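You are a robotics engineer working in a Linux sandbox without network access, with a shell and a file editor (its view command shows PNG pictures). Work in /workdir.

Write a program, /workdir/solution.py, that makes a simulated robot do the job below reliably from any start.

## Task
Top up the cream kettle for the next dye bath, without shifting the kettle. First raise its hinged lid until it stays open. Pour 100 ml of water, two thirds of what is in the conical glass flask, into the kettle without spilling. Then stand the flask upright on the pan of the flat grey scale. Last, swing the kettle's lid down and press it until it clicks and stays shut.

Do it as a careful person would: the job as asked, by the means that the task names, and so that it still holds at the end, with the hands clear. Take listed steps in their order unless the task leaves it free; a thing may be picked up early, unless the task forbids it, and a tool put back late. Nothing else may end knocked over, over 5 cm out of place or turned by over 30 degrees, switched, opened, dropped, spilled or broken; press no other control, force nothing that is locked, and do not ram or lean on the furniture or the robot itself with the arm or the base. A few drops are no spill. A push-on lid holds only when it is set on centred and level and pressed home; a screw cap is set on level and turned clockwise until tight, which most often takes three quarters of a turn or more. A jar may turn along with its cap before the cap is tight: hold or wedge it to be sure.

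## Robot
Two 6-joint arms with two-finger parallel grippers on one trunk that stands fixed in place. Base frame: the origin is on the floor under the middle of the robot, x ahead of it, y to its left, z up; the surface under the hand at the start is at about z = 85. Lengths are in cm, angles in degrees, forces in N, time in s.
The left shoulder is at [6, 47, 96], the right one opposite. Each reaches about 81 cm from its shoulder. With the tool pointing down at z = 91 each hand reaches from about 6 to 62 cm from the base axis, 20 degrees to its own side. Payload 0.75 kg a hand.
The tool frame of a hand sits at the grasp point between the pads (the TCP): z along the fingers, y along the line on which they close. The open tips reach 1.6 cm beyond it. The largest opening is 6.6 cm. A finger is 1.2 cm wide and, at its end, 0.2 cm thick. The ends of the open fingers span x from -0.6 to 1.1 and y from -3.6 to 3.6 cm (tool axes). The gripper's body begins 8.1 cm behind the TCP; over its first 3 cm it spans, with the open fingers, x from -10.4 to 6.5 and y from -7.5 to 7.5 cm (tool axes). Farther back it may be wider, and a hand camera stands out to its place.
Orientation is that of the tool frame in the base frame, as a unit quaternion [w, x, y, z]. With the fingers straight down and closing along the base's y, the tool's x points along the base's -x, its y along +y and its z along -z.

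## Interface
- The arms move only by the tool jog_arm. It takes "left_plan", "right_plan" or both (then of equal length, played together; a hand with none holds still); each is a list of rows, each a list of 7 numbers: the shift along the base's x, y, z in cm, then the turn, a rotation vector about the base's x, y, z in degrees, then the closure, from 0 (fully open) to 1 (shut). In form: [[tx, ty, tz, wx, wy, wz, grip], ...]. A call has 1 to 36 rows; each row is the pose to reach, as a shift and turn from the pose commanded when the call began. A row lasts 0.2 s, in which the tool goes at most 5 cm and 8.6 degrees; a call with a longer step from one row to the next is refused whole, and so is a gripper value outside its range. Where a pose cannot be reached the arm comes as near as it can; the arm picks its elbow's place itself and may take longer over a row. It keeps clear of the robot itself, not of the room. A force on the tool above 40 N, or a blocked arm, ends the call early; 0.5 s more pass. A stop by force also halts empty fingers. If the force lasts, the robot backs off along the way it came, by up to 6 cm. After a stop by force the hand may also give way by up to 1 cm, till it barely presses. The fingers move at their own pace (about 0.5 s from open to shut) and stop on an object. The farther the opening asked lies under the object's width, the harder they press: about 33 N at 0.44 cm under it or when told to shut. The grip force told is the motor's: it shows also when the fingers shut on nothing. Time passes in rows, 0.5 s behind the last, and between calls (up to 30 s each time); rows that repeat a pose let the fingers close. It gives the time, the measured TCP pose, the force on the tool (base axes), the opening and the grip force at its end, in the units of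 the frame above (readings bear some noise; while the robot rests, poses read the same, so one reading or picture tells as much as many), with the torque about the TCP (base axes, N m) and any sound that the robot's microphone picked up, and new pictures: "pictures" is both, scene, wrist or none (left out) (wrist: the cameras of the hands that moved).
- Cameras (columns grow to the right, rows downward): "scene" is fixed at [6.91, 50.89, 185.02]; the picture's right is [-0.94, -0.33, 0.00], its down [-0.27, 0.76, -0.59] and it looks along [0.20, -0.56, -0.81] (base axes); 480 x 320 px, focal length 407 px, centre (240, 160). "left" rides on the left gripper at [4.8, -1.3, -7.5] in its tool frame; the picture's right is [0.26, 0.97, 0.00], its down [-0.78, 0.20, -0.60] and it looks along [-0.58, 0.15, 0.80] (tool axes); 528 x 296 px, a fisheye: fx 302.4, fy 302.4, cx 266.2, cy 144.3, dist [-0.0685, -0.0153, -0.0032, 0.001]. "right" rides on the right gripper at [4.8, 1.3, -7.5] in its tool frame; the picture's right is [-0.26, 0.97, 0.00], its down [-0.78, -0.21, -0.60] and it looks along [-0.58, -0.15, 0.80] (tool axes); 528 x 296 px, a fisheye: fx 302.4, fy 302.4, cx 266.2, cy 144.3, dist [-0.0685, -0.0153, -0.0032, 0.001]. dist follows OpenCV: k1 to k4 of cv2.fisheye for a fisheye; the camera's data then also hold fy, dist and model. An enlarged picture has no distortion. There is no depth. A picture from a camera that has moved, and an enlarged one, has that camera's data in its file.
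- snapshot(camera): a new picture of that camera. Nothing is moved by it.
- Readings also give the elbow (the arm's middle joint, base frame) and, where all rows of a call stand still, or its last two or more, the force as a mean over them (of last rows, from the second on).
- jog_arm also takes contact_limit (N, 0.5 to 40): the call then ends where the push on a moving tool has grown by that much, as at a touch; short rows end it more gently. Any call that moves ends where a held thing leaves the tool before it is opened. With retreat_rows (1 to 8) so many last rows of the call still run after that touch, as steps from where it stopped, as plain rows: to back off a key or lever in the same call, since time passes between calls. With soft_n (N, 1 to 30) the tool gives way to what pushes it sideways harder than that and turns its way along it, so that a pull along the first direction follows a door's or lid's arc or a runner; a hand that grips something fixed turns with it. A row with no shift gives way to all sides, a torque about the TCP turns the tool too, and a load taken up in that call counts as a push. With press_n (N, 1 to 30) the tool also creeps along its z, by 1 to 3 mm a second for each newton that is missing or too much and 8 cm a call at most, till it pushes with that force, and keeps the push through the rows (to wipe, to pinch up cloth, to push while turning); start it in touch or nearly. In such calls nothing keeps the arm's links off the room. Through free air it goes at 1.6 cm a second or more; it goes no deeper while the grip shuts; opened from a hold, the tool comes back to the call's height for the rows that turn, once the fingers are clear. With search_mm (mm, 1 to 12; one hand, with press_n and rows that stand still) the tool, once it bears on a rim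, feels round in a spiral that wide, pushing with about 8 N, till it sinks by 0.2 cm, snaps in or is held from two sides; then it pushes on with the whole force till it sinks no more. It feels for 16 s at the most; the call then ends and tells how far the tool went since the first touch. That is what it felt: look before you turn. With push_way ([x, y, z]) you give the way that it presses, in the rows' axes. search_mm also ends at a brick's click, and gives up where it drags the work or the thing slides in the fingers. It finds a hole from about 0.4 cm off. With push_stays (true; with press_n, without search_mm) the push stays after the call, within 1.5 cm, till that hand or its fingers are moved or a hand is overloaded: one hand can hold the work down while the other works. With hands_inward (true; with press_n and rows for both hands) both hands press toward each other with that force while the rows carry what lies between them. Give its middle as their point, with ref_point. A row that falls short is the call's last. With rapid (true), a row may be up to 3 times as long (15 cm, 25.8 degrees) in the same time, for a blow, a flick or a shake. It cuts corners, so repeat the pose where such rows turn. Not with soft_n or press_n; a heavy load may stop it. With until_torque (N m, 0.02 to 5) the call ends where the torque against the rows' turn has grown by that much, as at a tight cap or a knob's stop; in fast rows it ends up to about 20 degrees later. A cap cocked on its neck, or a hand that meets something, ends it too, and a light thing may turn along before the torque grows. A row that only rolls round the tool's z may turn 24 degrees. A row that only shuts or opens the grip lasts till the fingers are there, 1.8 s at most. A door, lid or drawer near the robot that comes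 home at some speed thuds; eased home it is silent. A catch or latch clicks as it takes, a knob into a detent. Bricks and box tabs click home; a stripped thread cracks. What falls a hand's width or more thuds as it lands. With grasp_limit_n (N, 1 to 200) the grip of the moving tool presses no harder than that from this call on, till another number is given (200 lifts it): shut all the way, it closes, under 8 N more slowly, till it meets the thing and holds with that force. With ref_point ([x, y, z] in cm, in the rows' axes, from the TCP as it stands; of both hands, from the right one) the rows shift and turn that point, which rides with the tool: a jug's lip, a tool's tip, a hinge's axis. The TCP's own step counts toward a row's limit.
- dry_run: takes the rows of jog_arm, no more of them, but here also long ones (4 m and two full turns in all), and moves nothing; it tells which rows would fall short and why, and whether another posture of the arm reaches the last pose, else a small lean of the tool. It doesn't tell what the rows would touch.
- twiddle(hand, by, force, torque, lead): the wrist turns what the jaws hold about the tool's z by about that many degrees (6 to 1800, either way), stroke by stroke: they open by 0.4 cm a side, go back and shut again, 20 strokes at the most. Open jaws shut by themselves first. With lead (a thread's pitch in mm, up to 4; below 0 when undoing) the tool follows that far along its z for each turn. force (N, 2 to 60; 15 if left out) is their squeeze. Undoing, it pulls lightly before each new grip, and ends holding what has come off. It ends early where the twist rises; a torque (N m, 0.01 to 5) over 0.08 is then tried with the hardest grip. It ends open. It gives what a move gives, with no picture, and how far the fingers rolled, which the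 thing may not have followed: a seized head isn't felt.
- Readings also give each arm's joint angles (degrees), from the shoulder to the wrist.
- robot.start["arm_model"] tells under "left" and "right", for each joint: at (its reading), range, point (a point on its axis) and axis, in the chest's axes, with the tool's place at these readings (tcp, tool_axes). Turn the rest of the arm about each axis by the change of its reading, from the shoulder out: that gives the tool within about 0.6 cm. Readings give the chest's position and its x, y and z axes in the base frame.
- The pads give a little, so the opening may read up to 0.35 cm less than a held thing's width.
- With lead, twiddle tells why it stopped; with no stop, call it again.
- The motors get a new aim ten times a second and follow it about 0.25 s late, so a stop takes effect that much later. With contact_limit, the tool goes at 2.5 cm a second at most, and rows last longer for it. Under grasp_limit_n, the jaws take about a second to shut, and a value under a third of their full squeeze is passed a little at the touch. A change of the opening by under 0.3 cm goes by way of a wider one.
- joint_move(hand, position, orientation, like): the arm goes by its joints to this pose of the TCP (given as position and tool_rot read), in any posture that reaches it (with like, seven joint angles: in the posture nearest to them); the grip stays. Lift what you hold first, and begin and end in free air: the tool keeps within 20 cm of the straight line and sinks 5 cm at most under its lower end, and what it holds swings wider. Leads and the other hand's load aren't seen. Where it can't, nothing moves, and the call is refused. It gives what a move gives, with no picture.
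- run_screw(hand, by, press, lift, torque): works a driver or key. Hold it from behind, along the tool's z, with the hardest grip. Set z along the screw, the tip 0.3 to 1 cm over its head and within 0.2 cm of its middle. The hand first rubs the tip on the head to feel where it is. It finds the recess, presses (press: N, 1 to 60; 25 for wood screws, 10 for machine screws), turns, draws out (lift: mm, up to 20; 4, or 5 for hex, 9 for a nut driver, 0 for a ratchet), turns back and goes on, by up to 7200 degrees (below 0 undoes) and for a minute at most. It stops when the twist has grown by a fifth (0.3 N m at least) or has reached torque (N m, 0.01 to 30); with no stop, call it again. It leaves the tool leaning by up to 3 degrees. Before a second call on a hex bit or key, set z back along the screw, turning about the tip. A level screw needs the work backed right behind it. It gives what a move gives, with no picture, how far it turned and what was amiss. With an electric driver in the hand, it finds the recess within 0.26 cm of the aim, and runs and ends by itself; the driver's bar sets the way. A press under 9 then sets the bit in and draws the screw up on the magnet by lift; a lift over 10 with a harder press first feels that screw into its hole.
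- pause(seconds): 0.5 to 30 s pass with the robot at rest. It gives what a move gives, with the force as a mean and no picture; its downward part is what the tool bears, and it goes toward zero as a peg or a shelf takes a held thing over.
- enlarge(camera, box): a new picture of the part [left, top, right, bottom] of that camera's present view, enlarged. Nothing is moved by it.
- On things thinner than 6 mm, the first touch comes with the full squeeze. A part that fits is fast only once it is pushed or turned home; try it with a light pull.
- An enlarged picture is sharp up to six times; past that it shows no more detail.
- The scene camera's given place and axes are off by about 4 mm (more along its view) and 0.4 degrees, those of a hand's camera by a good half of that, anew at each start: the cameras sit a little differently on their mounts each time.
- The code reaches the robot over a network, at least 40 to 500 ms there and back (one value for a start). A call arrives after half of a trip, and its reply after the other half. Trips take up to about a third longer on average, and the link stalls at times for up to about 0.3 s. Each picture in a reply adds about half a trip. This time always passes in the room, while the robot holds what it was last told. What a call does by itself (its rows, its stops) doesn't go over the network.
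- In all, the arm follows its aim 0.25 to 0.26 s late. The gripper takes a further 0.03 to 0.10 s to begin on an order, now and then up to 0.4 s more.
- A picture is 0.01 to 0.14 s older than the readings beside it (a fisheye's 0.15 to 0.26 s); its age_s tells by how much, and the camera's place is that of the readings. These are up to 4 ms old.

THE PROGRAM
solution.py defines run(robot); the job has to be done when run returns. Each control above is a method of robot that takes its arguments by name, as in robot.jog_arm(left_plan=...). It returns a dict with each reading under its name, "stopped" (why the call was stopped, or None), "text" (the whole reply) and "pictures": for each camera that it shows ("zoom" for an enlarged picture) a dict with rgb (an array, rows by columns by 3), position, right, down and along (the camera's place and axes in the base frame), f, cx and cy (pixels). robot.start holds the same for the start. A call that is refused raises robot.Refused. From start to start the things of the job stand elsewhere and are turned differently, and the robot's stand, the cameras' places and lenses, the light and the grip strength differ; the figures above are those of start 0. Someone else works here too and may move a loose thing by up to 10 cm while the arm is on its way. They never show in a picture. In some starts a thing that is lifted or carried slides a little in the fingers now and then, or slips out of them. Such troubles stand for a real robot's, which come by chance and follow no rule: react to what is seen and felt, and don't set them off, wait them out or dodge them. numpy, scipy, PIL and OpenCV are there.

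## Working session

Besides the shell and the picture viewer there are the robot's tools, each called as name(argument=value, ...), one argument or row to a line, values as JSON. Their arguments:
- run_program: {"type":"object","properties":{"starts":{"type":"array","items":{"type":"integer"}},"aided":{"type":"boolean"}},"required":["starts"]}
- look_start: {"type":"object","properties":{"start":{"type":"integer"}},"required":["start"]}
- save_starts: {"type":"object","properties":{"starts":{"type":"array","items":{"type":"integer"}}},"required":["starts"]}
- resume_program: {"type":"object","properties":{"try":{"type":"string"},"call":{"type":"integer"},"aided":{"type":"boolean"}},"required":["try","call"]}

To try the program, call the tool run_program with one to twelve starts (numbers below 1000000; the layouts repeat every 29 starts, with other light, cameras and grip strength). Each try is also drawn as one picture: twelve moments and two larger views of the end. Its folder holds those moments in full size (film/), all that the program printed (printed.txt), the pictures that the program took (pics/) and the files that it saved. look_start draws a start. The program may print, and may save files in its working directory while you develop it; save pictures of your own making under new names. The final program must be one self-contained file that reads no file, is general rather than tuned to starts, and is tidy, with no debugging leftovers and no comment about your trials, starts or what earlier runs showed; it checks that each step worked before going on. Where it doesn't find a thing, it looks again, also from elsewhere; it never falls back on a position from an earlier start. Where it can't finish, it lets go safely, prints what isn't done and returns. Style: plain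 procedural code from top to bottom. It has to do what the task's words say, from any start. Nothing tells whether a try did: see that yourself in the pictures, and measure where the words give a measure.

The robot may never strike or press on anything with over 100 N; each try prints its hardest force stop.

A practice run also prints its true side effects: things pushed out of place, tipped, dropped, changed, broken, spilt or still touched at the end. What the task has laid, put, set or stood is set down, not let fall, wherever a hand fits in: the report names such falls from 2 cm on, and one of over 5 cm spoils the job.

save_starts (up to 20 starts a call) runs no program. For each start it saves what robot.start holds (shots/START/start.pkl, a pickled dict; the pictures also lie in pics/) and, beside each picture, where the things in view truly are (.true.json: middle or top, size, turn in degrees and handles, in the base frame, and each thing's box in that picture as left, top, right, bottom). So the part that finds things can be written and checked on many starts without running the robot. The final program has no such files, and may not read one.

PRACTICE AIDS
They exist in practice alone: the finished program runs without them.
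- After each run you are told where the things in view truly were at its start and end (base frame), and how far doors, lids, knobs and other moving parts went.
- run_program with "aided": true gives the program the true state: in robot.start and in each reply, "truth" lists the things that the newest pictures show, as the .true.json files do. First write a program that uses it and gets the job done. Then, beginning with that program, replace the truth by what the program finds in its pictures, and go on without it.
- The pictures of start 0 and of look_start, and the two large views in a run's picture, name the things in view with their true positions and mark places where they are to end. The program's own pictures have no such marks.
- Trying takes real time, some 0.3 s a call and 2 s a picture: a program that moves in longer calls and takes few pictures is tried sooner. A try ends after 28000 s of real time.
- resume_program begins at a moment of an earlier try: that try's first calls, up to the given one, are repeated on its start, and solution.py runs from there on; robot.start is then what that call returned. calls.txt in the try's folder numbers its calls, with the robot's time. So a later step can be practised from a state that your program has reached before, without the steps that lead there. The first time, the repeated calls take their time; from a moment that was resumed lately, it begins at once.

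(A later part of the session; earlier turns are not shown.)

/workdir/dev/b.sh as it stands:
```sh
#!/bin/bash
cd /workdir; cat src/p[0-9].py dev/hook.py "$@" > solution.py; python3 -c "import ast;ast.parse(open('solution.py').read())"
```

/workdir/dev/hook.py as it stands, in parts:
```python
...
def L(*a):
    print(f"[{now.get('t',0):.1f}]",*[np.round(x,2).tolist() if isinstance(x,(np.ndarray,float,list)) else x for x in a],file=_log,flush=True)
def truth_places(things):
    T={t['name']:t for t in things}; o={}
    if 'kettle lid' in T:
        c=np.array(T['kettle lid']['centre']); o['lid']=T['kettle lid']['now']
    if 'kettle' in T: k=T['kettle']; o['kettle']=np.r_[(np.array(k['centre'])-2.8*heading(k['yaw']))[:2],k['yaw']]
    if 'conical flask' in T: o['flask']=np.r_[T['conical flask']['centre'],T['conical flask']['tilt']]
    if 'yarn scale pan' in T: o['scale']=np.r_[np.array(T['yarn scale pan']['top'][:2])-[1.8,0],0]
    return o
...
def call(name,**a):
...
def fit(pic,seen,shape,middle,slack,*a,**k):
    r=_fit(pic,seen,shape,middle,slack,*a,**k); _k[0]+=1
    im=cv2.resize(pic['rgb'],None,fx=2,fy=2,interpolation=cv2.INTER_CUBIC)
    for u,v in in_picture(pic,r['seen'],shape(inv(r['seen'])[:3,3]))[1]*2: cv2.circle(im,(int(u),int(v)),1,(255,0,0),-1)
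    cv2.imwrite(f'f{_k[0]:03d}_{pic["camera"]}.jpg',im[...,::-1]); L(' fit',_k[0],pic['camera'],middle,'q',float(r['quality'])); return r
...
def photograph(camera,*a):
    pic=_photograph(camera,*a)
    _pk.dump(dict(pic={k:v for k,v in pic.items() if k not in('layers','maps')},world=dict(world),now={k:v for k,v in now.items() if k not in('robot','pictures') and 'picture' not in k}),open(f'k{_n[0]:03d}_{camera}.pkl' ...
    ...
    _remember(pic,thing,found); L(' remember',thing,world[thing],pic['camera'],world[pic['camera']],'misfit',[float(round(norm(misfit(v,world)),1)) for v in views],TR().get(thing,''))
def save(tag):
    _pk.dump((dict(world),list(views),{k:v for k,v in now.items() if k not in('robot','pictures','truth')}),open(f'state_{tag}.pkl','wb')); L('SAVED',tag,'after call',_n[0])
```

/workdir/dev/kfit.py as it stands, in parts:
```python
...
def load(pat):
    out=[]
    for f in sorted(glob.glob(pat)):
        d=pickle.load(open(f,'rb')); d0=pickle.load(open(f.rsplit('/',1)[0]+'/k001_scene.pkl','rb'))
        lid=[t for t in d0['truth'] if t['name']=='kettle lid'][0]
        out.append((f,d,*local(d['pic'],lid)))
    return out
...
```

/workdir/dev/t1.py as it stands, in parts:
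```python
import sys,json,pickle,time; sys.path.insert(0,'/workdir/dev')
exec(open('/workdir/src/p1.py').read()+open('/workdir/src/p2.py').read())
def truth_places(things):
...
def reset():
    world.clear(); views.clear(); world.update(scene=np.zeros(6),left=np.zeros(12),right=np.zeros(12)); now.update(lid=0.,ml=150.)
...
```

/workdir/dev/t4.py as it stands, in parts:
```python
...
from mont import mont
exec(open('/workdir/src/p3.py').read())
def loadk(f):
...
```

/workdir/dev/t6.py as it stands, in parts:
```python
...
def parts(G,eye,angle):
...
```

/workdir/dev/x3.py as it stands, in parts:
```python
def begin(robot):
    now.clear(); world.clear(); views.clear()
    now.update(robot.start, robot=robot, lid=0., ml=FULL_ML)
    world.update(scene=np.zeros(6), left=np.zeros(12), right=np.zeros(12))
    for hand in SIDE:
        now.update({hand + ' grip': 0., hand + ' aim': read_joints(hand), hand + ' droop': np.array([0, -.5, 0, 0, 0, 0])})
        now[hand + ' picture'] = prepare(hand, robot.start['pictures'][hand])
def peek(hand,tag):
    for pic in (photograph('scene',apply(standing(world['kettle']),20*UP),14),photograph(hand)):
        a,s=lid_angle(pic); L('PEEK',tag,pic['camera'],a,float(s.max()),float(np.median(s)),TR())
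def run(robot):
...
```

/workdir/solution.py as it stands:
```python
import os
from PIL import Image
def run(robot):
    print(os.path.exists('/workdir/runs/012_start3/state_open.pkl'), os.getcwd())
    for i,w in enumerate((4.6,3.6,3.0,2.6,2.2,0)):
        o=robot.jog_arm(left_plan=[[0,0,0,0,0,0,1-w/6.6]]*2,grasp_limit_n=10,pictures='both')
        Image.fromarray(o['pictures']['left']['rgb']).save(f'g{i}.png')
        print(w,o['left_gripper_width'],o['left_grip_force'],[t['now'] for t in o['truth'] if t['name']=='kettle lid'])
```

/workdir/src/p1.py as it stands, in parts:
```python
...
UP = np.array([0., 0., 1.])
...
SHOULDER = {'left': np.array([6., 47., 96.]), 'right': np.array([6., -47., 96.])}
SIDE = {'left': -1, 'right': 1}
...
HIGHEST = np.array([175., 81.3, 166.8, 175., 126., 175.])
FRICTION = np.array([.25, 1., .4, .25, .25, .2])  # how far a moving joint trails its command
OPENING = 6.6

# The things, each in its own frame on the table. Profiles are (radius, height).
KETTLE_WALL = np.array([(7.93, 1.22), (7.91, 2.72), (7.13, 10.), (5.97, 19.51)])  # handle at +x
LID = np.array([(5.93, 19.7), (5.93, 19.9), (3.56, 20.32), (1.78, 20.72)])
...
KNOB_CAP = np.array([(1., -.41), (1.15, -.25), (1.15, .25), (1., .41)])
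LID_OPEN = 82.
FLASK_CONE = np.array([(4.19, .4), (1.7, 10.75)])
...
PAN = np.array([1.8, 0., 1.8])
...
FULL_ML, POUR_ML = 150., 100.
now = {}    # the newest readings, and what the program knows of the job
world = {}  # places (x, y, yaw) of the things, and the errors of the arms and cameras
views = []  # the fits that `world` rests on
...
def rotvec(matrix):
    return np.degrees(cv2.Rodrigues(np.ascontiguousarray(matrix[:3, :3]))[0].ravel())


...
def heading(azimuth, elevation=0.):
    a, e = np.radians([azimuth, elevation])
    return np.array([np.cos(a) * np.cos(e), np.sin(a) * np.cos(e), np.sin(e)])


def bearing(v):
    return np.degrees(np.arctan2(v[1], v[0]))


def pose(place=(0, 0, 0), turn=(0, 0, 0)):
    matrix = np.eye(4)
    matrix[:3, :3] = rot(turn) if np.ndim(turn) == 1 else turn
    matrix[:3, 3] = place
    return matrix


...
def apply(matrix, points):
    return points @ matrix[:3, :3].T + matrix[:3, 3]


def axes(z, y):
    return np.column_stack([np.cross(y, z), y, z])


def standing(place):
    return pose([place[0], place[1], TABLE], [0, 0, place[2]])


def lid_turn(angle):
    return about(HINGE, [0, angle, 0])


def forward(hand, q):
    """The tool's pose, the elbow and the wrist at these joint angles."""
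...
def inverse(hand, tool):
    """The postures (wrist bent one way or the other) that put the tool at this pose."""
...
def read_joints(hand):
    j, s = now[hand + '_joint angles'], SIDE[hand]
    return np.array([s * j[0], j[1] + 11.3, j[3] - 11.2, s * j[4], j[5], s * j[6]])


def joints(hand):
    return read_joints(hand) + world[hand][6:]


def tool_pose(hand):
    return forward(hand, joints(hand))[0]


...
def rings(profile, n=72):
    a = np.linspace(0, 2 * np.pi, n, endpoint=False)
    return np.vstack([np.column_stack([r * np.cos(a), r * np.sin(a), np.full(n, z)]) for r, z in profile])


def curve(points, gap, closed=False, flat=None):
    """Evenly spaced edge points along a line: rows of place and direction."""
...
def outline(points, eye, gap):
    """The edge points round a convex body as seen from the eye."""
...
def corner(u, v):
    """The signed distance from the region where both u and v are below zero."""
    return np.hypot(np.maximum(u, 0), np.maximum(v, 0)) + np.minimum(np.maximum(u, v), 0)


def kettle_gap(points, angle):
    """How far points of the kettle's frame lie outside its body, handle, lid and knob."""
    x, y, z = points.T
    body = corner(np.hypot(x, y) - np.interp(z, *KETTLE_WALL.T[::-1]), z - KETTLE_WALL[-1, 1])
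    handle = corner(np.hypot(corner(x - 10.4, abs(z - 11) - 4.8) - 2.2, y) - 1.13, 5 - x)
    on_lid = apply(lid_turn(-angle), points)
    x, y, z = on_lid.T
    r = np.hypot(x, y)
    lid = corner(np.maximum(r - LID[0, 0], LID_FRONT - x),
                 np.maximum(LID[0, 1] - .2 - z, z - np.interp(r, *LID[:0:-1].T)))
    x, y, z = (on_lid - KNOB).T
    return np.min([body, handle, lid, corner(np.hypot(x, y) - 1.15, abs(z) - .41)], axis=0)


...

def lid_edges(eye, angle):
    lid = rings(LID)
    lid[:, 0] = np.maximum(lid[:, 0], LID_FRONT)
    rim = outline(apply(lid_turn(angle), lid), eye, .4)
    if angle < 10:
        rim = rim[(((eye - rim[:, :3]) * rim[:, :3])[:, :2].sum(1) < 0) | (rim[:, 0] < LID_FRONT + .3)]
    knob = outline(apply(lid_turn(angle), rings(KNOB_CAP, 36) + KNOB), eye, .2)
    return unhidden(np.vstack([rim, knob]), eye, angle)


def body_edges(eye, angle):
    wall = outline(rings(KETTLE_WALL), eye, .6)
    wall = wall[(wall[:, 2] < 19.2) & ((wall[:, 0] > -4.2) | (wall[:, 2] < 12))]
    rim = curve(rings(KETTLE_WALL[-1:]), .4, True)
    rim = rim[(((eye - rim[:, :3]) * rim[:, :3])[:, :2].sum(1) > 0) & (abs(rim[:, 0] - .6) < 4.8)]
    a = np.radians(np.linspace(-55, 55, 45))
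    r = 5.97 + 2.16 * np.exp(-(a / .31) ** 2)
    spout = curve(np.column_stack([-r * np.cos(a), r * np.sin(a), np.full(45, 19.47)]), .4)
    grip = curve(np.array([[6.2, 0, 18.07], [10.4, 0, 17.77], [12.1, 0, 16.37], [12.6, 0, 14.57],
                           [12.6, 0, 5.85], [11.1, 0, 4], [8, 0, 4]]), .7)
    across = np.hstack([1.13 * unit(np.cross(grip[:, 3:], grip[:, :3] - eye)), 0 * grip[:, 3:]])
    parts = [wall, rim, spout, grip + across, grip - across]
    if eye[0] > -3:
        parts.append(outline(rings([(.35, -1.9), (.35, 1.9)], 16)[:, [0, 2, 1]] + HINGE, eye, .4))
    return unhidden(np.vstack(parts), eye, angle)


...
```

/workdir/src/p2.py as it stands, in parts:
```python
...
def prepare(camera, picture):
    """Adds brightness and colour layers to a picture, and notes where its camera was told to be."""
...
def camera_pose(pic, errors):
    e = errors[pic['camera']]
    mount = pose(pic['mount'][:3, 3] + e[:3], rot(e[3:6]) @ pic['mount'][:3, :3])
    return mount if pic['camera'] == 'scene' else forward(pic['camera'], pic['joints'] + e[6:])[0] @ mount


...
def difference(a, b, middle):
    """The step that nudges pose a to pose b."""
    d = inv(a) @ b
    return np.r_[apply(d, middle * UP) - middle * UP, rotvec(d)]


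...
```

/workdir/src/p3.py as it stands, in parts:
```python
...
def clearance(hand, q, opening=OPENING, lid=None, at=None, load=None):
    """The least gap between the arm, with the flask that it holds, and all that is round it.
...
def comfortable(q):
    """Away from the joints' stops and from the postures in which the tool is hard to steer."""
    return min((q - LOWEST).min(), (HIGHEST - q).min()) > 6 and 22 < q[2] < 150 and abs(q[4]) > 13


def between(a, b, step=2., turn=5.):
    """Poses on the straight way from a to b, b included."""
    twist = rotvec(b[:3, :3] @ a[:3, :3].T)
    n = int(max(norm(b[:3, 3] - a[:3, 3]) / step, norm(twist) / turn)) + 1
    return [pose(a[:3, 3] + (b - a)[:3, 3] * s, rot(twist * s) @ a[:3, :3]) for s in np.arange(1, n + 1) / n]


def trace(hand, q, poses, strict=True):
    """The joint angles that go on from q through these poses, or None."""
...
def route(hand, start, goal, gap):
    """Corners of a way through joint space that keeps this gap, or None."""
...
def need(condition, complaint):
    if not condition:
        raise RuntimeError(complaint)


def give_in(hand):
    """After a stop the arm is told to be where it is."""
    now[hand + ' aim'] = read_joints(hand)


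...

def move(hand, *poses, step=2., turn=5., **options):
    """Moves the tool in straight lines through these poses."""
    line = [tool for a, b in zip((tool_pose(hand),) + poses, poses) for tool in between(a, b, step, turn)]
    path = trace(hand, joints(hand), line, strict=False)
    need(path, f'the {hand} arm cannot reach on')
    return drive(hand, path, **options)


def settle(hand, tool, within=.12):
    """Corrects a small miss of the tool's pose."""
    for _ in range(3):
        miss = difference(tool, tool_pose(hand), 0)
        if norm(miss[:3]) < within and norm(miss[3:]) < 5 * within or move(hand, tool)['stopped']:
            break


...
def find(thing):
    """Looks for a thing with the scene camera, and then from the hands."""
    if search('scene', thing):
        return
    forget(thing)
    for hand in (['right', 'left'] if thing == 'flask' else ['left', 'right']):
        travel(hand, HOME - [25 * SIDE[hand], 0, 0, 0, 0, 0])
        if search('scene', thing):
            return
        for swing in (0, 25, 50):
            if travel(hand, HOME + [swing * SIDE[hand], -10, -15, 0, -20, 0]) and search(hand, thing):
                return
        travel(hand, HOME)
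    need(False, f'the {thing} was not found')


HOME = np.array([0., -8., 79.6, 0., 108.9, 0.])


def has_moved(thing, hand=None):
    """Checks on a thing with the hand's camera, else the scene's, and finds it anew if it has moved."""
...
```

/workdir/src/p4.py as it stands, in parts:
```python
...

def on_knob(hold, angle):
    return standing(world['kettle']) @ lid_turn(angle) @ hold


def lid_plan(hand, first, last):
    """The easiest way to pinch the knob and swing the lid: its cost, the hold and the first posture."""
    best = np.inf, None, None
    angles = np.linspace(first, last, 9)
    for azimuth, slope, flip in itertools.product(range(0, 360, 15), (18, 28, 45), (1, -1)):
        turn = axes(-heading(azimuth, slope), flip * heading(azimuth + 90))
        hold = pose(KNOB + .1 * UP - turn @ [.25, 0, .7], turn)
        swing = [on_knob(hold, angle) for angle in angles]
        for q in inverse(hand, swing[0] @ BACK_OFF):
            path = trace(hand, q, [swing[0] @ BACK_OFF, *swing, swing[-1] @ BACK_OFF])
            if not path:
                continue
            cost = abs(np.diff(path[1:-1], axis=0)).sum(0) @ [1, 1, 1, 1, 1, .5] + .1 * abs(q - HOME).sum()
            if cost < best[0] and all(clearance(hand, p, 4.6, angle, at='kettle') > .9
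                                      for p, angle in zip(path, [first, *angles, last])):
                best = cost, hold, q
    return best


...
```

View /workdir/pics/a.png

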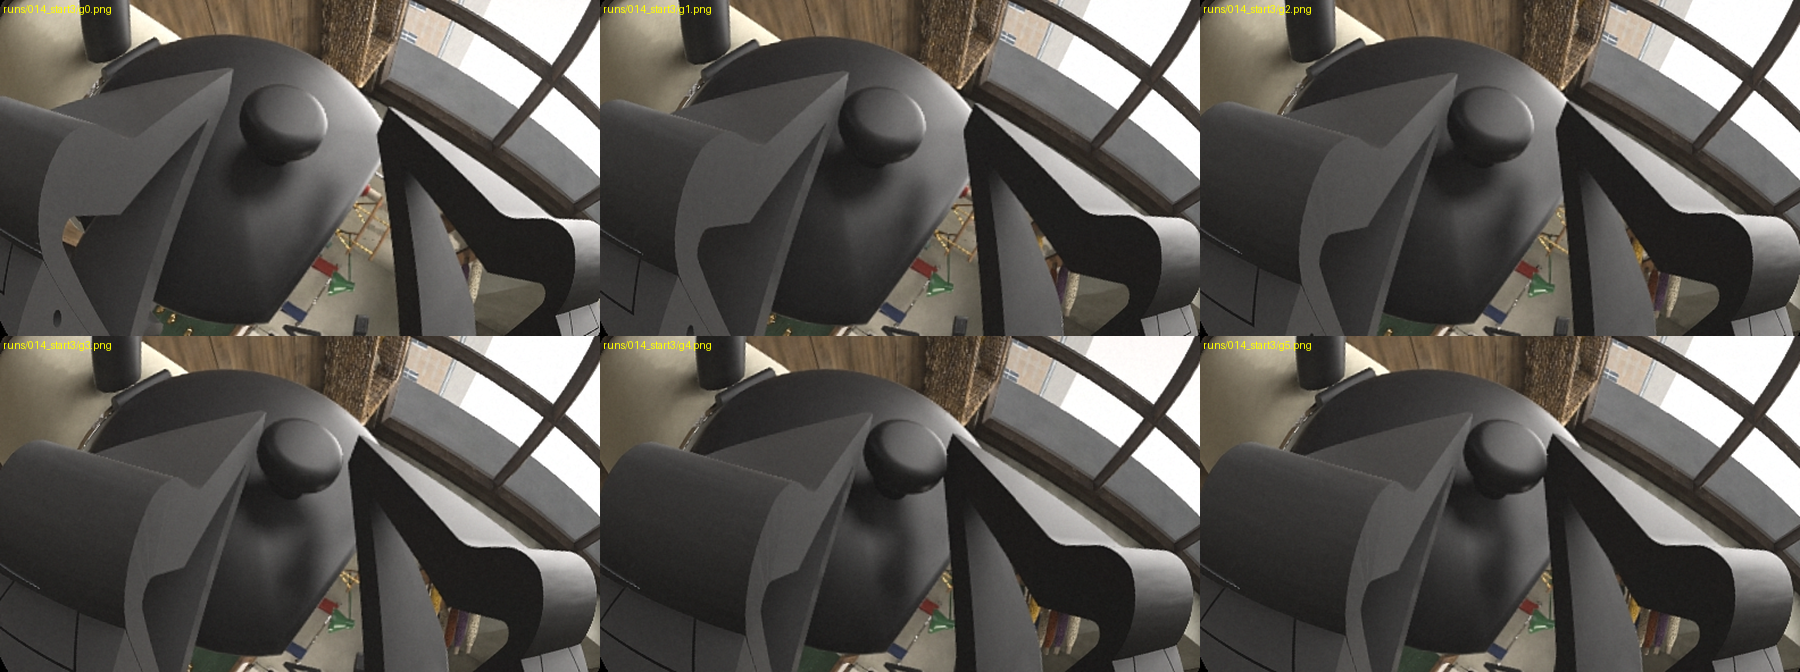

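```bash
cd /workdir; cat > dev/ed.py <<'E'
def sub(f,a,b,n=1):
    f='/workdir/'+f; s=open(f).read(); assert s.count(a)>=1,('missing',a[:60]); assert n==0 or s.count(a)==n,('many',a[:60]); open(f,'w').write(s.replace(a,b))
def cut(f,a,b,new):
    f='/workdir/'+f; s=open(f).read(); i=s.index(a); j=s.index(b,i+1) if b else len(s); open(f,'w').write(s[:i]+new+s[j:])
E
cd dev; python3 - <<'E'
from ed import *
sub('src/p1.py',"FRICTION = np.array([.25, 1., .4, .25, .25, .2])  # how far a moving joint trails its command\n","PARKED = np.array([0., -15., 75., 0., 85., 0.])\n")
cut('src/p1.py',"KETTLE_WALL =","LID_OPEN",'''KETTLE_WALL = np.array([(7.94, 1.34), (7.91, 2.72), (7.14, 10.), (5.98, 19.57)])  # handle at +x
LID = np.array([(5.9, 19.6), (5.9, 20.03), (3.56, 20.5), (1.78, 20.65)])
LID_FRONT = -4.28
HINGE = np.array([6.2, 0., 19.9])
KNOB = np.array([-1.28, 0., 22.1])
KNOB_CAP = np.array([(1., -.42), (1.19, -.15), (1.19, .15), (1., .42)])
''')
sub('src/p1.py',"np.maximum(LID[0, 1] - .2 - z,","np.maximum(LID[0, 1] - z,")
sub('src/p1.py',"corner(np.hypot(x, y) - 1.15, abs(z) - .41)","corner(np.hypot(x, y) - 1.19, abs(z) - .42)")
sub('src/p1.py',"""    if angle < 10:
        rim = rim[(((eye - rim[:, :3]) * rim[:, :3])[:, :2].sum(1) < 0) | (rim[:, 0] < LID_FRONT + .3)]
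""","""    if angle < 10:
        rim = rim[~facing(rim, eye) | (rim[:, 0] < LID_FRONT + .3)]
""")
sub('src/p1.py',"def lid_edges(","""def facing(edge, eye):
    return ((eye - edge[:, :3]) * edge[:, :3])[:, :2].sum(1) > 0


def lid_edges(""")
cut('src/p1.py',"    rim = rim[(((eye","    across =","""    rim = rim[facing(rim, eye) & (abs(rim[:, 0] - .6) < 4.8)]
    a = np.radians(np.linspace(-55, 55, 45))
    r = 5.98 + 2.11 * np.exp(-(a / .31) ** 2)
    spout = curve(np.column_stack([-r * np.cos(a), r * np.sin(a), np.full(45, 19.55)]), .4)
    grip = curve(np.array([[6.2, 0, 17.7], [10.4, 0, 18], [12.07, 0, 16.4], [12.57, 0, 14.57],
                           [12.57, 0, 5.9], [11.1, 0, 4], [8, 0, 4]]), .7)
""")
sub('src/p1.py',"    if eye[0] > -3:\n        parts.append(outline(rings([(.35, -1.9), (.35, 1.9)], 16)[:, [0, 2, 1]] + HINGE, eye, .4))","    if eye[0] > -3 and angle < 10:\n        barrel = rings([(.35, -1.9), (.35, 1.9)], 16)[:, [0, 2, 1]] + HINGE + [.1, 0, .06]\n        parts.append(outline(barrel, eye, .4))")
sub('src/p3.py',"22 < q[2] < 150 and abs(q[4]) > 13","22 < q[2] < 150 and 13 < abs(q[4]) < 93")
sub('src/p3.py',"HOME = np.array([0., -8., 79.6, 0., 108.9, 0.])\n\n\n","")
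sub('src/p3.py',"HOME + [swing * SIDE[hand], -10, -15, 0, -20, 0]","PARKED + [swing * SIDE[hand], 0, -10, 0, 0, 0]")
sub('src/p3.py',"HOME","PARKED",0); sub('src/p4.py',"HOME","PARKED",0)
cut('src/p3.py',"def give_in","def move(",'''def lag(hand, q, way):
    """How far the joints trail their command, by friction and weight, when they go this way."""
    tool, elbow, wrist = forward(hand, q)
    upper, fore, grasp = np.array([elbow - SHOULDER[hand], wrist - elbow, tool[:3, 2]]) @ heading(q[0])
    on_elbow = .111 * fore + .63 * grasp
    on_shoulder = on_elbow + .203 * upper
    return (way * np.array([.24, .55 + .11 * abs(on_shoulder), .58, .33, .38, .28])
            - [0, .22 * on_shoulder, .12 * on_elbow, 0, 0, 0])


def hop(hand, aim):
    """A joint move to the posture with these readings. Tells whether the arm got there."""
    tool, s = forward(hand, aim)[0], SIDE[hand]
    like = np.array([s * aim[0], aim[1] - 11.3, 0, aim[2] + 11.2, s * aim[3], aim[4], s * aim[5]])
    turn = np.roll(Rotation.from_matrix(tool[:3, :3]).as_quat(), 1)
    try:
        reply = call('joint_move', hand=hand, position=tool[:3, 3].tolist(), orientation=turn.tolist(),
                     like=like.tolist())
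    except now['robot'].Refused:
        return False
    now[hand + ' aim'] = read_joints(hand) if reply['stopped'] else aim
    return not reply['stopped']


def travel(hand, goal, gap=4.):
    """Takes the empty hand to a posture by short joint moves. Tells whether it got there."""
    corners = route(hand, joints(hand), goal, gap)
    if corners is None:
        return False
    now[hand + ' lead'] = np.zeros((3, 6))
    for a, b in zip([joints(hand)] + corners, corners):
        for q in np.linspace(a, b, int((abs(b - a) / [30, 25, 30, 60, 45, 90]).max()) + 2)[1:]:
            aim = q - world[hand][6:] + lag(hand, q, np.sign(b - a))
            aim[4] = np.copysign(max(abs(aim[4]), 10), aim[4])
            if not hop(hand, aim):
                return False
    return True


def drive(hand, path, free=True, **options):
    """Moves through true joint angles, a row each, leading every joint by its lag.

    After a move through free air, what the joints missed goes into their next lead.
    Gives the last reply, with the text of all.
    """
    q, way, lead = joints(hand), np.zeros(6, int), now[hand + ' lead']
    aims = [now[hand + ' aim']]
    for target in path:
        moves = abs(target - q) > .06
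        way, q = np.where(moves, np.sign(target - q), way).astype(int), np.where(moves, target, q)
        aim = np.where(way, q - world[hand][6:] + lag(hand, q, way) + lead[way, range(6)], aims[-1])
        rows = len(between(forward(hand, aims[-1])[0], forward(hand, aim)[0], 4.5, 8))
        aims += list(np.linspace(aims[-1], aim, rows + 1)[1:])
    text = ''
    for first in range(0, len(aims) - 1, 36):
        start, *tools = [forward(hand, aim)[0] for aim in aims[first:first + 37]]
        plan = [[*(tool - start)[:3, 3], *rotvec(tool @ inv(start)), now[hand + ' grip']] for tool in tools]
        reply = call('jog_arm', **{hand + '_plan': np.array(plan).tolist()}, **options)
        text += reply['text']
        now[hand + ' aim'] = read_joints(hand) if reply['stopped'] else aims[first + len(plan)]
        if reply['stopped']:
            break
    if free and not reply['stopped']:
        lead[way, range(6)] = np.clip(lead[way, range(6)] + q - joints(hand), -1.5, 1.5)
    return dict(reply, text=text)


''')
cut('src/p4.py',"def on_knob","def lid_plan",'''def on_knob(hold, angle, off=0):
    return pose(np.zeros(3) + off) @ standing(world['kettle']) @ lid_turn(angle) @ hold


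''')
sub('src/p4.py',"KNOB + .1 * UP - turn","KNOB - .1 * UP - turn")
open('/workdir/src/p4.py','a').write('''def pinch_knob(hand, hold, angle):
    """Centres the open fingers on the knob by sight and shuts them.

    Gives how far from its reckoned place the knob was seen, or None if it is not held.
    """
    move(hand, on_knob(hold, angle) @ pose([0, 0, -2.5]))
    settle(hand, on_knob(hold, angle) @ pose([0, 0, -2.5]), .3)
    off = np.zeros(3)
    for attempt in range(6):
        if move(hand, on_knob(hold, angle, off))['stopped']:
            return None
        settle(hand, on_knob(hold, angle, off))
        pic = photograph(hand)
        camera, kettle = camera_pose(pic, world), standing(world['kettle'])
        found = fit(pic, inv(camera) @ pose(off) @ kettle, lambda eye: lid_edges(eye, angle), KNOB[2],
                    [.15] * 3 + [.2] * 3, (12, 8, 5, 3))
        if found['quality'] > .2:
            off = apply((camera @ found['seen'] - kettle) @ lid_turn(angle), KNOB)
        if (abs(difference(on_knob(hold, angle, off), tool_pose(hand), 0)[:3]) < [.17, .08, .3]).all():
            break
    grip(hand, 0, grasp_limit_n=10)
    return off if 1.8 < now[hand + '_gripper_width'] < 2.6 else None


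def swing(hand, hold, first, last, off):
    angles = np.linspace(first, last, int(abs(last - first) / 3) + 2)[1:]
    path = trace(hand, joints(hand), [on_knob(hold, angle, off) for angle in angles], strict=False)
    need(path, f'the {hand} arm cannot follow the lid')
    return drive(hand, path, free=False)


''')
open('/workdir/src/p5.py','w').write('''# --------------------------------------------------------------------------------- the flask

def neck_hold(slope):
    """The tool's pose in the flask's frame: on the neck, sloping down, with the camera on top."""
    turn = axes(heading(0, -slope), heading(-90))
    return pose(12.6 * UP - turn @ [.25, 0, -.3], turn)


def raised(flask, by):
    return pose(by * UP) @ flask


def on_pan(azimuth):
    return pose(apply(standing(world['scale']), PAN), [0, 0, azimuth])


def pouring(style, tilt):
    """The flask's pose as it tips sideways, its lip coming in over the kettle's mouth."""
    azimuth, side, height, back, above = style
    lip = apply(standing(world['kettle']), np.array([-.8, 0, height]))
    early = max(0, 1 - tilt / 70)
    return (pose(lip, [0, 0, azimuth]) @ pose([0, side * (.8 + back * early), above * early], [side * tilt, 0, 0])
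            @ pose([0, side * 1.8, -14.5]))


def carry_path(q, flasks, hold, gap):
    """Joint angles that take the held flask in straight lines through these poses, or None."""
    line = [flask @ hold for a, b in zip(flasks, flasks[1:]) for flask in between(a, b, 2., 5.)]
    path = trace('right', q, line)
    if path and all(clearance('right', p, 3.4, load=inv(hold)) > gap for p in path[::2]):
        return path
    return None


def over(a, b):
    """Poses that go from a to b, first up or last down."""
    top = max(a[2, 3], b[2, 3])
    return [a, raised(a, top - a[2, 3]), raised(b, top - b[2, 3]), b]


def pour_plans(hold):
    """The ways to tip the flask over the kettle, best first, each with its upright posture."""
    plans = []
    radial = bearing(world['kettle'] - SHOULDER['right'])
    for azimuth, side in itertools.product(radial + np.arange(-100, 101, 10), (1, -1)):
        for height, (back, above) in itertools.product((23., 24., 25., 26.5), ((12, 3), (7, 8), (0, 13))):
            style = azimuth, side, height, back, above
            tools = [pouring(style, tilt) @ hold for tilt in (100, 90, 80, 70, 56, 42, 28, 14, 0)]
            paths = [trace('right', q, tools) for q in inverse('right', tools[0])]
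            for path in filter(None, paths):
                gap = 2.5
                for q in path:
                    gap = min(gap, clearance('right', q, 3.4, load=inv(hold)))
                    if gap < 1.2:
                        break
                else:
                    ease = min(abs(np.array(path)[:, 4]).min(), np.array(path)[:, 2].min() - 10, 30)
                    plans.append((gap - .4 * height + .06 * ease - .01 * abs(azimuth - radial), style, path[-1]))
    return [plan[1:] for plan in sorted(plans, key=lambda plan: -plan[0])]


def set_down_plan(q, flask, hold):
    """The poses that take the flask from this one to above the pan, or None."""
    for turn in sorted(range(-120, 121, 15), key=abs):
        goal = on_pan(bearing(flask[:, 0]) + turn)
        way = over(flask, raised(goal, 4))
        path = carry_path(q, way + [goal], hold, 1.2)
        if path and trace('right', path[-1], between(goal @ hold, goal @ hold @ FROM_FLASK)):
            return way
    return None


FROM_FLASK = pose([0, 0, -8.])


def flask_plan():
    """How to take, carry, tip and set down the flask: hold, its pose, first posture, style."""
    for slope in (20, 30, 12):
        hold = neck_hold(slope)
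        grasps = []
        for azimuth in range(-180, 180, 12):
            flask = standing([*world['flask'][:2], azimuth])
            tools = [flask @ hold @ FROM_FLASK, flask @ hold, raised(flask, 5) @ hold]
            for path in filter(None, [trace('right', q, tools) for q in inverse('right', tools[0])]):
                if min(clearance('right', q, at='flask') for q in path) > 2:
                    grasps.append((flask, path))
        for style, upright in pour_plans(hold)[:25]:
            ready = pouring(style, 0)
            for flask, path in sorted(grasps, key=lambda grasp: norm(grasp[1][1] - upright))[:6]:
                way = carry_path(path[-1], over(raised(flask, 5), ready), hold, 1.2)
                if way and abs(way[-1] - upright).max() < 1 and set_down_plan(upright, ready, hold):
                    return hold, flask, path[0], style
    return None


''')
sub('dev/hook.py',"def save(tag):",'''def begin(robot):
    now.clear(); world.clear(); views.clear()
    now.update(robot.start, robot=robot, lid=0., ml=FULL_ML)
    world.update(scene=np.zeros(6), left=np.zeros(12), right=np.zeros(12))
    for hand in SIDE:
        now.update({hand + ' grip': 0., hand + ' aim': read_joints(hand), hand + ' lead': np.zeros((3, 6))})
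        now[hand + ' picture'] = prepare(hand, robot.start['pictures'][hand])
def restore(robot,f):
    w,v,n=_pk.load(open('/workdir/runs/'+f,'rb')); world.update(w); views.extend(v); now.update(n); now.update(robot=robot)
def save(tag):''')
E
cat > t7.py <<'E'
from t1 import *
import glob
exec(''.join(open(f).read() for f in sorted(glob.glob('/workdir/src/p[3-5].py'))))
for s in range(29):
    reset(); world.update(truth_places(json.load(open(f'/workdir/shots/{s}/pics/000_scene.true.json'))['things']))
    t=time.time(); c=[lid_plan(h,0,82)[0] for h in SIDE]; t1=time.time(); now['lid']=82.; P=flask_plan()
    print(s,world['kettle'].round().astype(int),world['flask'][:2].round().astype(int),np.round(c),f'{t1-t:.1f}s',P and (round(np.degrees(np.arcsin(-P[0][2,2]))),round(bearing(P[1][:,0])),P[2].round().astype(int).tolist(),np.round(P[3],1).tolist()),f'{time.time()-t1:.1f}s',flush=True)
E
python3 t7.py
```

```text
0 [ 38  15 153] [ 32 -34] [202. 148.] 0.3s None 1.3s
1 [35  9 -7] [ 32 -40] [ inf 144.] 0.2s (20, -24, [83, -10, 140, 116, -89, 133], [12.6, -1.0, 26.5, 12.0, 3.0]) 0.6s
2 [ 48  14 -66] [ 37 -32] [inf inf] 0.2s None 1.0s
3 [38 12 72] [ 29 -35] [229.  inf] 0.2s (20, -12, [99, -10, 140, 118, -92, 134], [31.3, -1.0, 26.5, 12.0, 3.0]) 0.6s
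4 [30  3 -1] [ 40 -38] [151. 151.] 0.3s (20, -48, [59, 17, 111, 116, -91, 131], [13.9, -1.0, 26.5, 12.0, 3.0]) 0.7s
5 [30 10 10] [ 30 -37] [149. 178.] 0.2s (20, -24, [89, -3, 134, 120, -93, 136], [26.7, -1.0, 26.5, 12.0, 3.0]) 0.6s
6 [32  6  7] [ 26 -25] [150. 157.] 0.3s (20, 0, [106, 0, 131, 115, -88, 134], [23.5, -1.0, 26.5, 12.0, 3.0]) 0.8s
7 [39 10 72] [ 38 -32] [228.  inf] 0.2s (20, -36, [70, 16, 113, 115, -90, 131], [29.7, -1.0, 26.5, 12.0, 3.0]) 0.6s
8 [ 38  10 -24] [ 35 -46] [ inf 143.] 0.3s None 1.5s
9 [45 10  5] [ 36 -35] [190.  inf] 0.2s None 1.6s
10 [32 17 32] [ 39 -25] [157.  inf] 0.2s (20, -24, [75, 20, 107, 111, -85, 127], [47.7, -1.0, 26.5, 12.0, 3.0]) 0.8s
11 [29  5  7] [ 26 -41] [150. 155.] 0.4s None 2.1s
12 [ 32  16 -74] [ 34 -38] [ inf 255.] 0.2s None 1.3s
13 [  38   16 -137] [ 33 -39] [164.  inf] 0.2s None 1.1s
14 [ 44  16 111] [ 40 -41] [177.  inf] 0.2s None 1.0s
15 [ 42  11 124] [ 38 -38] [216.  inf] 0.2s None 1.4s
16 [ 36  12 -66] [ 36 -35] [ inf 250.] 0.2s None 1.4s
17 [  34   15 -157] [ 42 -27] [189. 251.] 0.3s None 1.3s
18 [44  8 19] [ 37 -35] [149.  inf] 0.2s (20, -36, [71, 11, 119, 116, -89, 133], [25.4, -1.0, 26.5, 12.0, 3.0]) 0.8s
19 [ 45  10 -92] [ 34 -46] [195. 261.] 0.2s None 1.1s
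20 [  38   11 -125] [ 42 -42] [155.  inf] 0.2s None 1.2s
21 [  38   15 -152] [ 33 -30] [184. 266.] 0.2s None 1.1s
22 [ 33  11 106] [ 28 -38] [210.  inf] 0.2s None 1.7s
23 [38  3  7] [ 26 -46] [152. 182.] 0.2s None 1.9s
24 [33 12 88] [ 37 -36] [183.  inf] 0.2s (20, -36, [70, 10, 120, 115, -89, 133], [25.4, -1.0, 26.5, 12.0, 3.0]) 0.6s
25 [37 14 -3] [ 38 -30] [inf inf] 0.2s None 1.5s
26 [32  6 71] [ 30 -41] [207.  inf] 0.3s (30, -12, [86, -33, 143, 121, -86, 111], [33.8, -1.0, 26.5, 12.0, 3.0]) 2.0s
27 [39 13 29] [ 36 -27] [150.  inf] 0.3s (20, -24, [78, 15, 114, 113, -87, 130], [31.3, -1.0, 26.5, 12.0, 3.0]) 1.1s
28 [34 11 21] [ 38 -40] [150.  inf] 0.3s (20, -48, [62, 13, 116, 118, -92, 133], [34.0, -1.0, 26.5, 12.0, 3.0]) 0.8s
```

```bash
cd /workdir/dev; cat > t8.py <<'E'
from t1 import *
import glob
exec(''.join(open(f).read() for f in sorted(glob.glob('/workdir/src/p[3-5].py'))))
for s in (0,1,2,8,9,11,12,13,14,15,17,19,20,22):
    reset(); world.update(truth_places(json.load(open(f'/workdir/shots/{s}/pics/000_scene.true.json'))['things'])); now['lid']=82.
    hold=neck_hold(20); G=[]
    for az in range(-180,180,12):
        flask=standing([*world['flask'][:2],az]); tools=[flask@hold@FROM_FLASK,flask@hold,raised(flask,5)@hold]
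        for path in filter(None,[trace('right',q,tools) for q in inverse('right',tools[0])]):
            if min(clearance('right',q,at='flask') for q in path)>2: G.append((az-round(bearing(world['flask']-SHOULDER['right'])),int(np.sign(path[0][4]))))
    rad=bearing(world['kettle']-SHOULDER['right']); P=pour_plans(hold); S={}
    for st,q in P:
        k=(round(st[0]-rad),st[1],int(np.sign(q[4]))); S[k]=min(S.get(k,99),st[2])
    print(s,'rel yaw',round((world['kettle'][2]-rad+180)%360-180),'G',sorted({g[0] for g in G}),'P',dict(sorted(S.items())))
E
python3 t8.py
cd /workdir; cat > dev/x4.py <<'E'
def run(robot):
    begin(robot); hand='left'
    for q5 in (-150,-120,-90,-60,-45,-30,0,30,45,60,90,120,150):
        out=[]
        for sg,lim,base in ((1,126,np.array([0,-15,60,0,60,q5.__float__()])),(-1,105,np.array([0,-15,100,0,-60,q5.__float__()]))):
            travel(hand,base); T0=forward(hand,now[hand+' aim'])[0]; A=np.arange(80,lim,3)
            rows=[[*(T-T0)[:3,3],*rotvec(T@inv(T0)),0] for T in [forward(hand,np.r_[now[hand+' aim'][:4],sg*a,q5])[0] for a in A]]
            t=robot.dry_run(left_plan=np.array(rows).tolist())['text']; L('DRY',q5,sg,t[:330])
E
dev/b.sh dev/x4.py
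```

```text
0 rel yaw 91 G [-49, -37, -25, 35, 47] P {}
1 rel yaw -70 G [-39, -27, 33, 45] P {(-50, -1, -1): 26.5}
2 rel yaw -122 G [-62, -50, -38, -26, 22, 34, 46, 58] P {}
8 rel yaw -85 G [-49, -37, -25, 35, 47] P {}
9 rel yaw -51 G [-58, -46, -34, -22, 26, 38, 50, 62] P {(20, 1, -1): 25.0}
11 rel yaw -59 G [] P {(-50, -1, -1): 26.5, (-40, -1, -1): 26.5}
12 rel yaw -142 G [-53, -41, -29, 31, 43, 55] P {}
13 rel yaw 159 G [-52, -40, -28, 32, 44] P {}
14 rel yaw 52 G [-58, -46, -34, -22, 26, 38, 50, 62] P {}
15 rel yaw 66 G [-52, -40, -28, 20, 32, 44, 56] P {}
17 rel yaw 138 G [-65, -53, -41, -29, -17, -5, 7, 19, 31, 43, 55, 67] P {}
19 rel yaw -148 G [-50, -38, -26, 34, 46] P {}
20 rel yaw 174 G [-56, -44, -32, -20, 16, 28, 40, 52, 64] P {}
22 rel yaw 41 G [] P {(-30, -1, -1): 25.0, (-20, -1, -1): 26.5, (30, 1, -1): 26.5, (40, 1, -1): 26.5}
```

run_program(
  starts=[3],
  aided=true,
)

```text
start 3: the program ran to its end; ended at 62 s after 66 calls; force stops 0; side effects: none; picture: runs/015_start3/film.png
truly, at the start (base frame, cm): kettle lid middle [38.0, 11.5, 104.9], turned to -0.0 degrees (shut 0.0, open 82.0); conical flask middle [28.9, -35.0, 92.2], turned 40.0 degrees; kettle middle [38.9, 14.2, 94.8], turned 72.0 degrees; yarn scale pan top [45.8, -15.0, 86.8], turned -90.0 degrees; wad of wool waste middle [29.5, -50.5, 85.7], turned 10.0 degrees; wad of wool waste middle [35.0, -53.5, 85.7], turned -40.0 degrees; wad of wool waste middle [41.0, -51.5, 85.7], turned -90.0 degrees; empty paper tube middle [50.0, -64.0, 86.4], turned 90.0 degrees; yarn scale tare button middle [35.4, -20.5, 86.9], slid to -0.0 (shut 0.0, open 0.2); lint roller middle [60.2, -34.9, 87.6], turned 0.0 degrees; threaded madder yarn cop middle [70.0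, -59.0, 101.8], turned -90.0 degrees; rust yarn cop middle [53.5, 72.5, 87.6], turned 83.0 degrees
truly, at the end (base frame, cm): kettle lid middle [38.0, 11.5, 104.9], turned to -0.0 degrees (shut 0.0, open 82.0); conical flask middle [28.9, -35.0, 92.2], turned 40.0 degrees; kettle middle [38.9, 14.2, 94.8], turned 72.0 degrees; yarn scale pan top [45.8, -15.0, 86.8], turned -90.0 degrees; wad of wool waste middle [29.5, -50.5, 85.7], turned 10.0 degrees; wad of wool waste middle [35.0, -53.5, 85.7], turned -40.0 degrees; wad of wool waste middle [41.0, -51.5, 85.7], turned -90.0 degrees; empty paper tube middle [50.0, -64.0, 86.4], turned 90.0 degrees; yarn scale tare button middle [35.4, -20.5, 86.9], slid to -0.0 (shut 0.0, open 0.2); lint roller middle [60.2, -34.9, 87.6], turned 0.0 degrees; threaded madder yarn cop middle [70.0, -59.0, 101.8], turned -90.0 degrees
truly, parts that move: kettle lid turns from 0 (shut) to 82 (open) degrees: -0 at the start, -0 to -0 on the way, -0 at the end; yarn scale tare button slides from 0 (shut) to 2 (open) mm: -0 at the start, -0 to -0 on the way, -0 at the end
```

```bash
cd /workdir; R=$(ls -d runs/* | tail -1); grep -v ' call' $R/log.txt | cut -c1-190 | head -40
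```

```text
[3.8] DRY -150 1 every row is in reach
[5.9] REFUSED joint_move it found no way there; nothing moved
[5.9] DRY -150 -1 every row is in reach
[8.4] DRY -120 1 every row is in reach
[10.6] REFUSED joint_move it found no way there; nothing moved
[10.6] DRY -120 -1 every row is in reach
[13.0] DRY -90 1 every row is in reach
[15.2] REFUSED joint_move it found no way there; nothing moved
[15.2] DRY -90 -1 every row is in reach
[17.6] DRY -60 1 every row is in reach
[19.7] REFUSED joint_move it found no way there; nothing moved
[19.7] DRY -60 -1 every row is in reach
[22.1] DRY -45 1 every row is in reach
[24.3] REFUSED joint_move it found no way there; nothing moved
[24.3] DRY -45 -1 every row is in reach
[26.7] DRY -30 1 every row is in reach
[28.9] REFUSED joint_move it found no way there; nothing moved
[28.9] DRY -30 -1 every row is in reach
[31.3] DRY 0 1 every row is in reach
[33.4] REFUSED joint_move it found no way there; nothing moved
[33.4] DRY 0 -1 every row is in reach
[35.8] DRY 30 1 every row is in reach
[38.0] REFUSED joint_move it found no way there; nothing moved
[38.0] DRY 30 -1 every row is in reach
[40.5] DRY 45 1 every row is in reach
[42.6] REFUSED joint_move it found no way there; nothing moved
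[42.6] DRY 45 -1 every row is in reach
[45.1] DRY 60 1 every row is in reach
[47.2] REFUSED joint_move it found no way there; nothing moved
[47.2] DRY 60 -1 every row is in reach
[49.6] DRY 90 1 every row is in reach
[51.8] REFUSED joint_move it found no way there; nothing moved
[51.8] DRY 90 -1 every row is in reach
[54.2] DRY 120 1 every row is in reach
[56.3] REFUSED joint_move it found no way there; nothing moved
[56.3] DRY 120 -1 every row is in reach
[58.8] DRY 150 1 every row is in reach
[60.9] REFUSED joint_move it found no way there; nothing moved
[60.9] DRY 150 -1 every row is in reach
```

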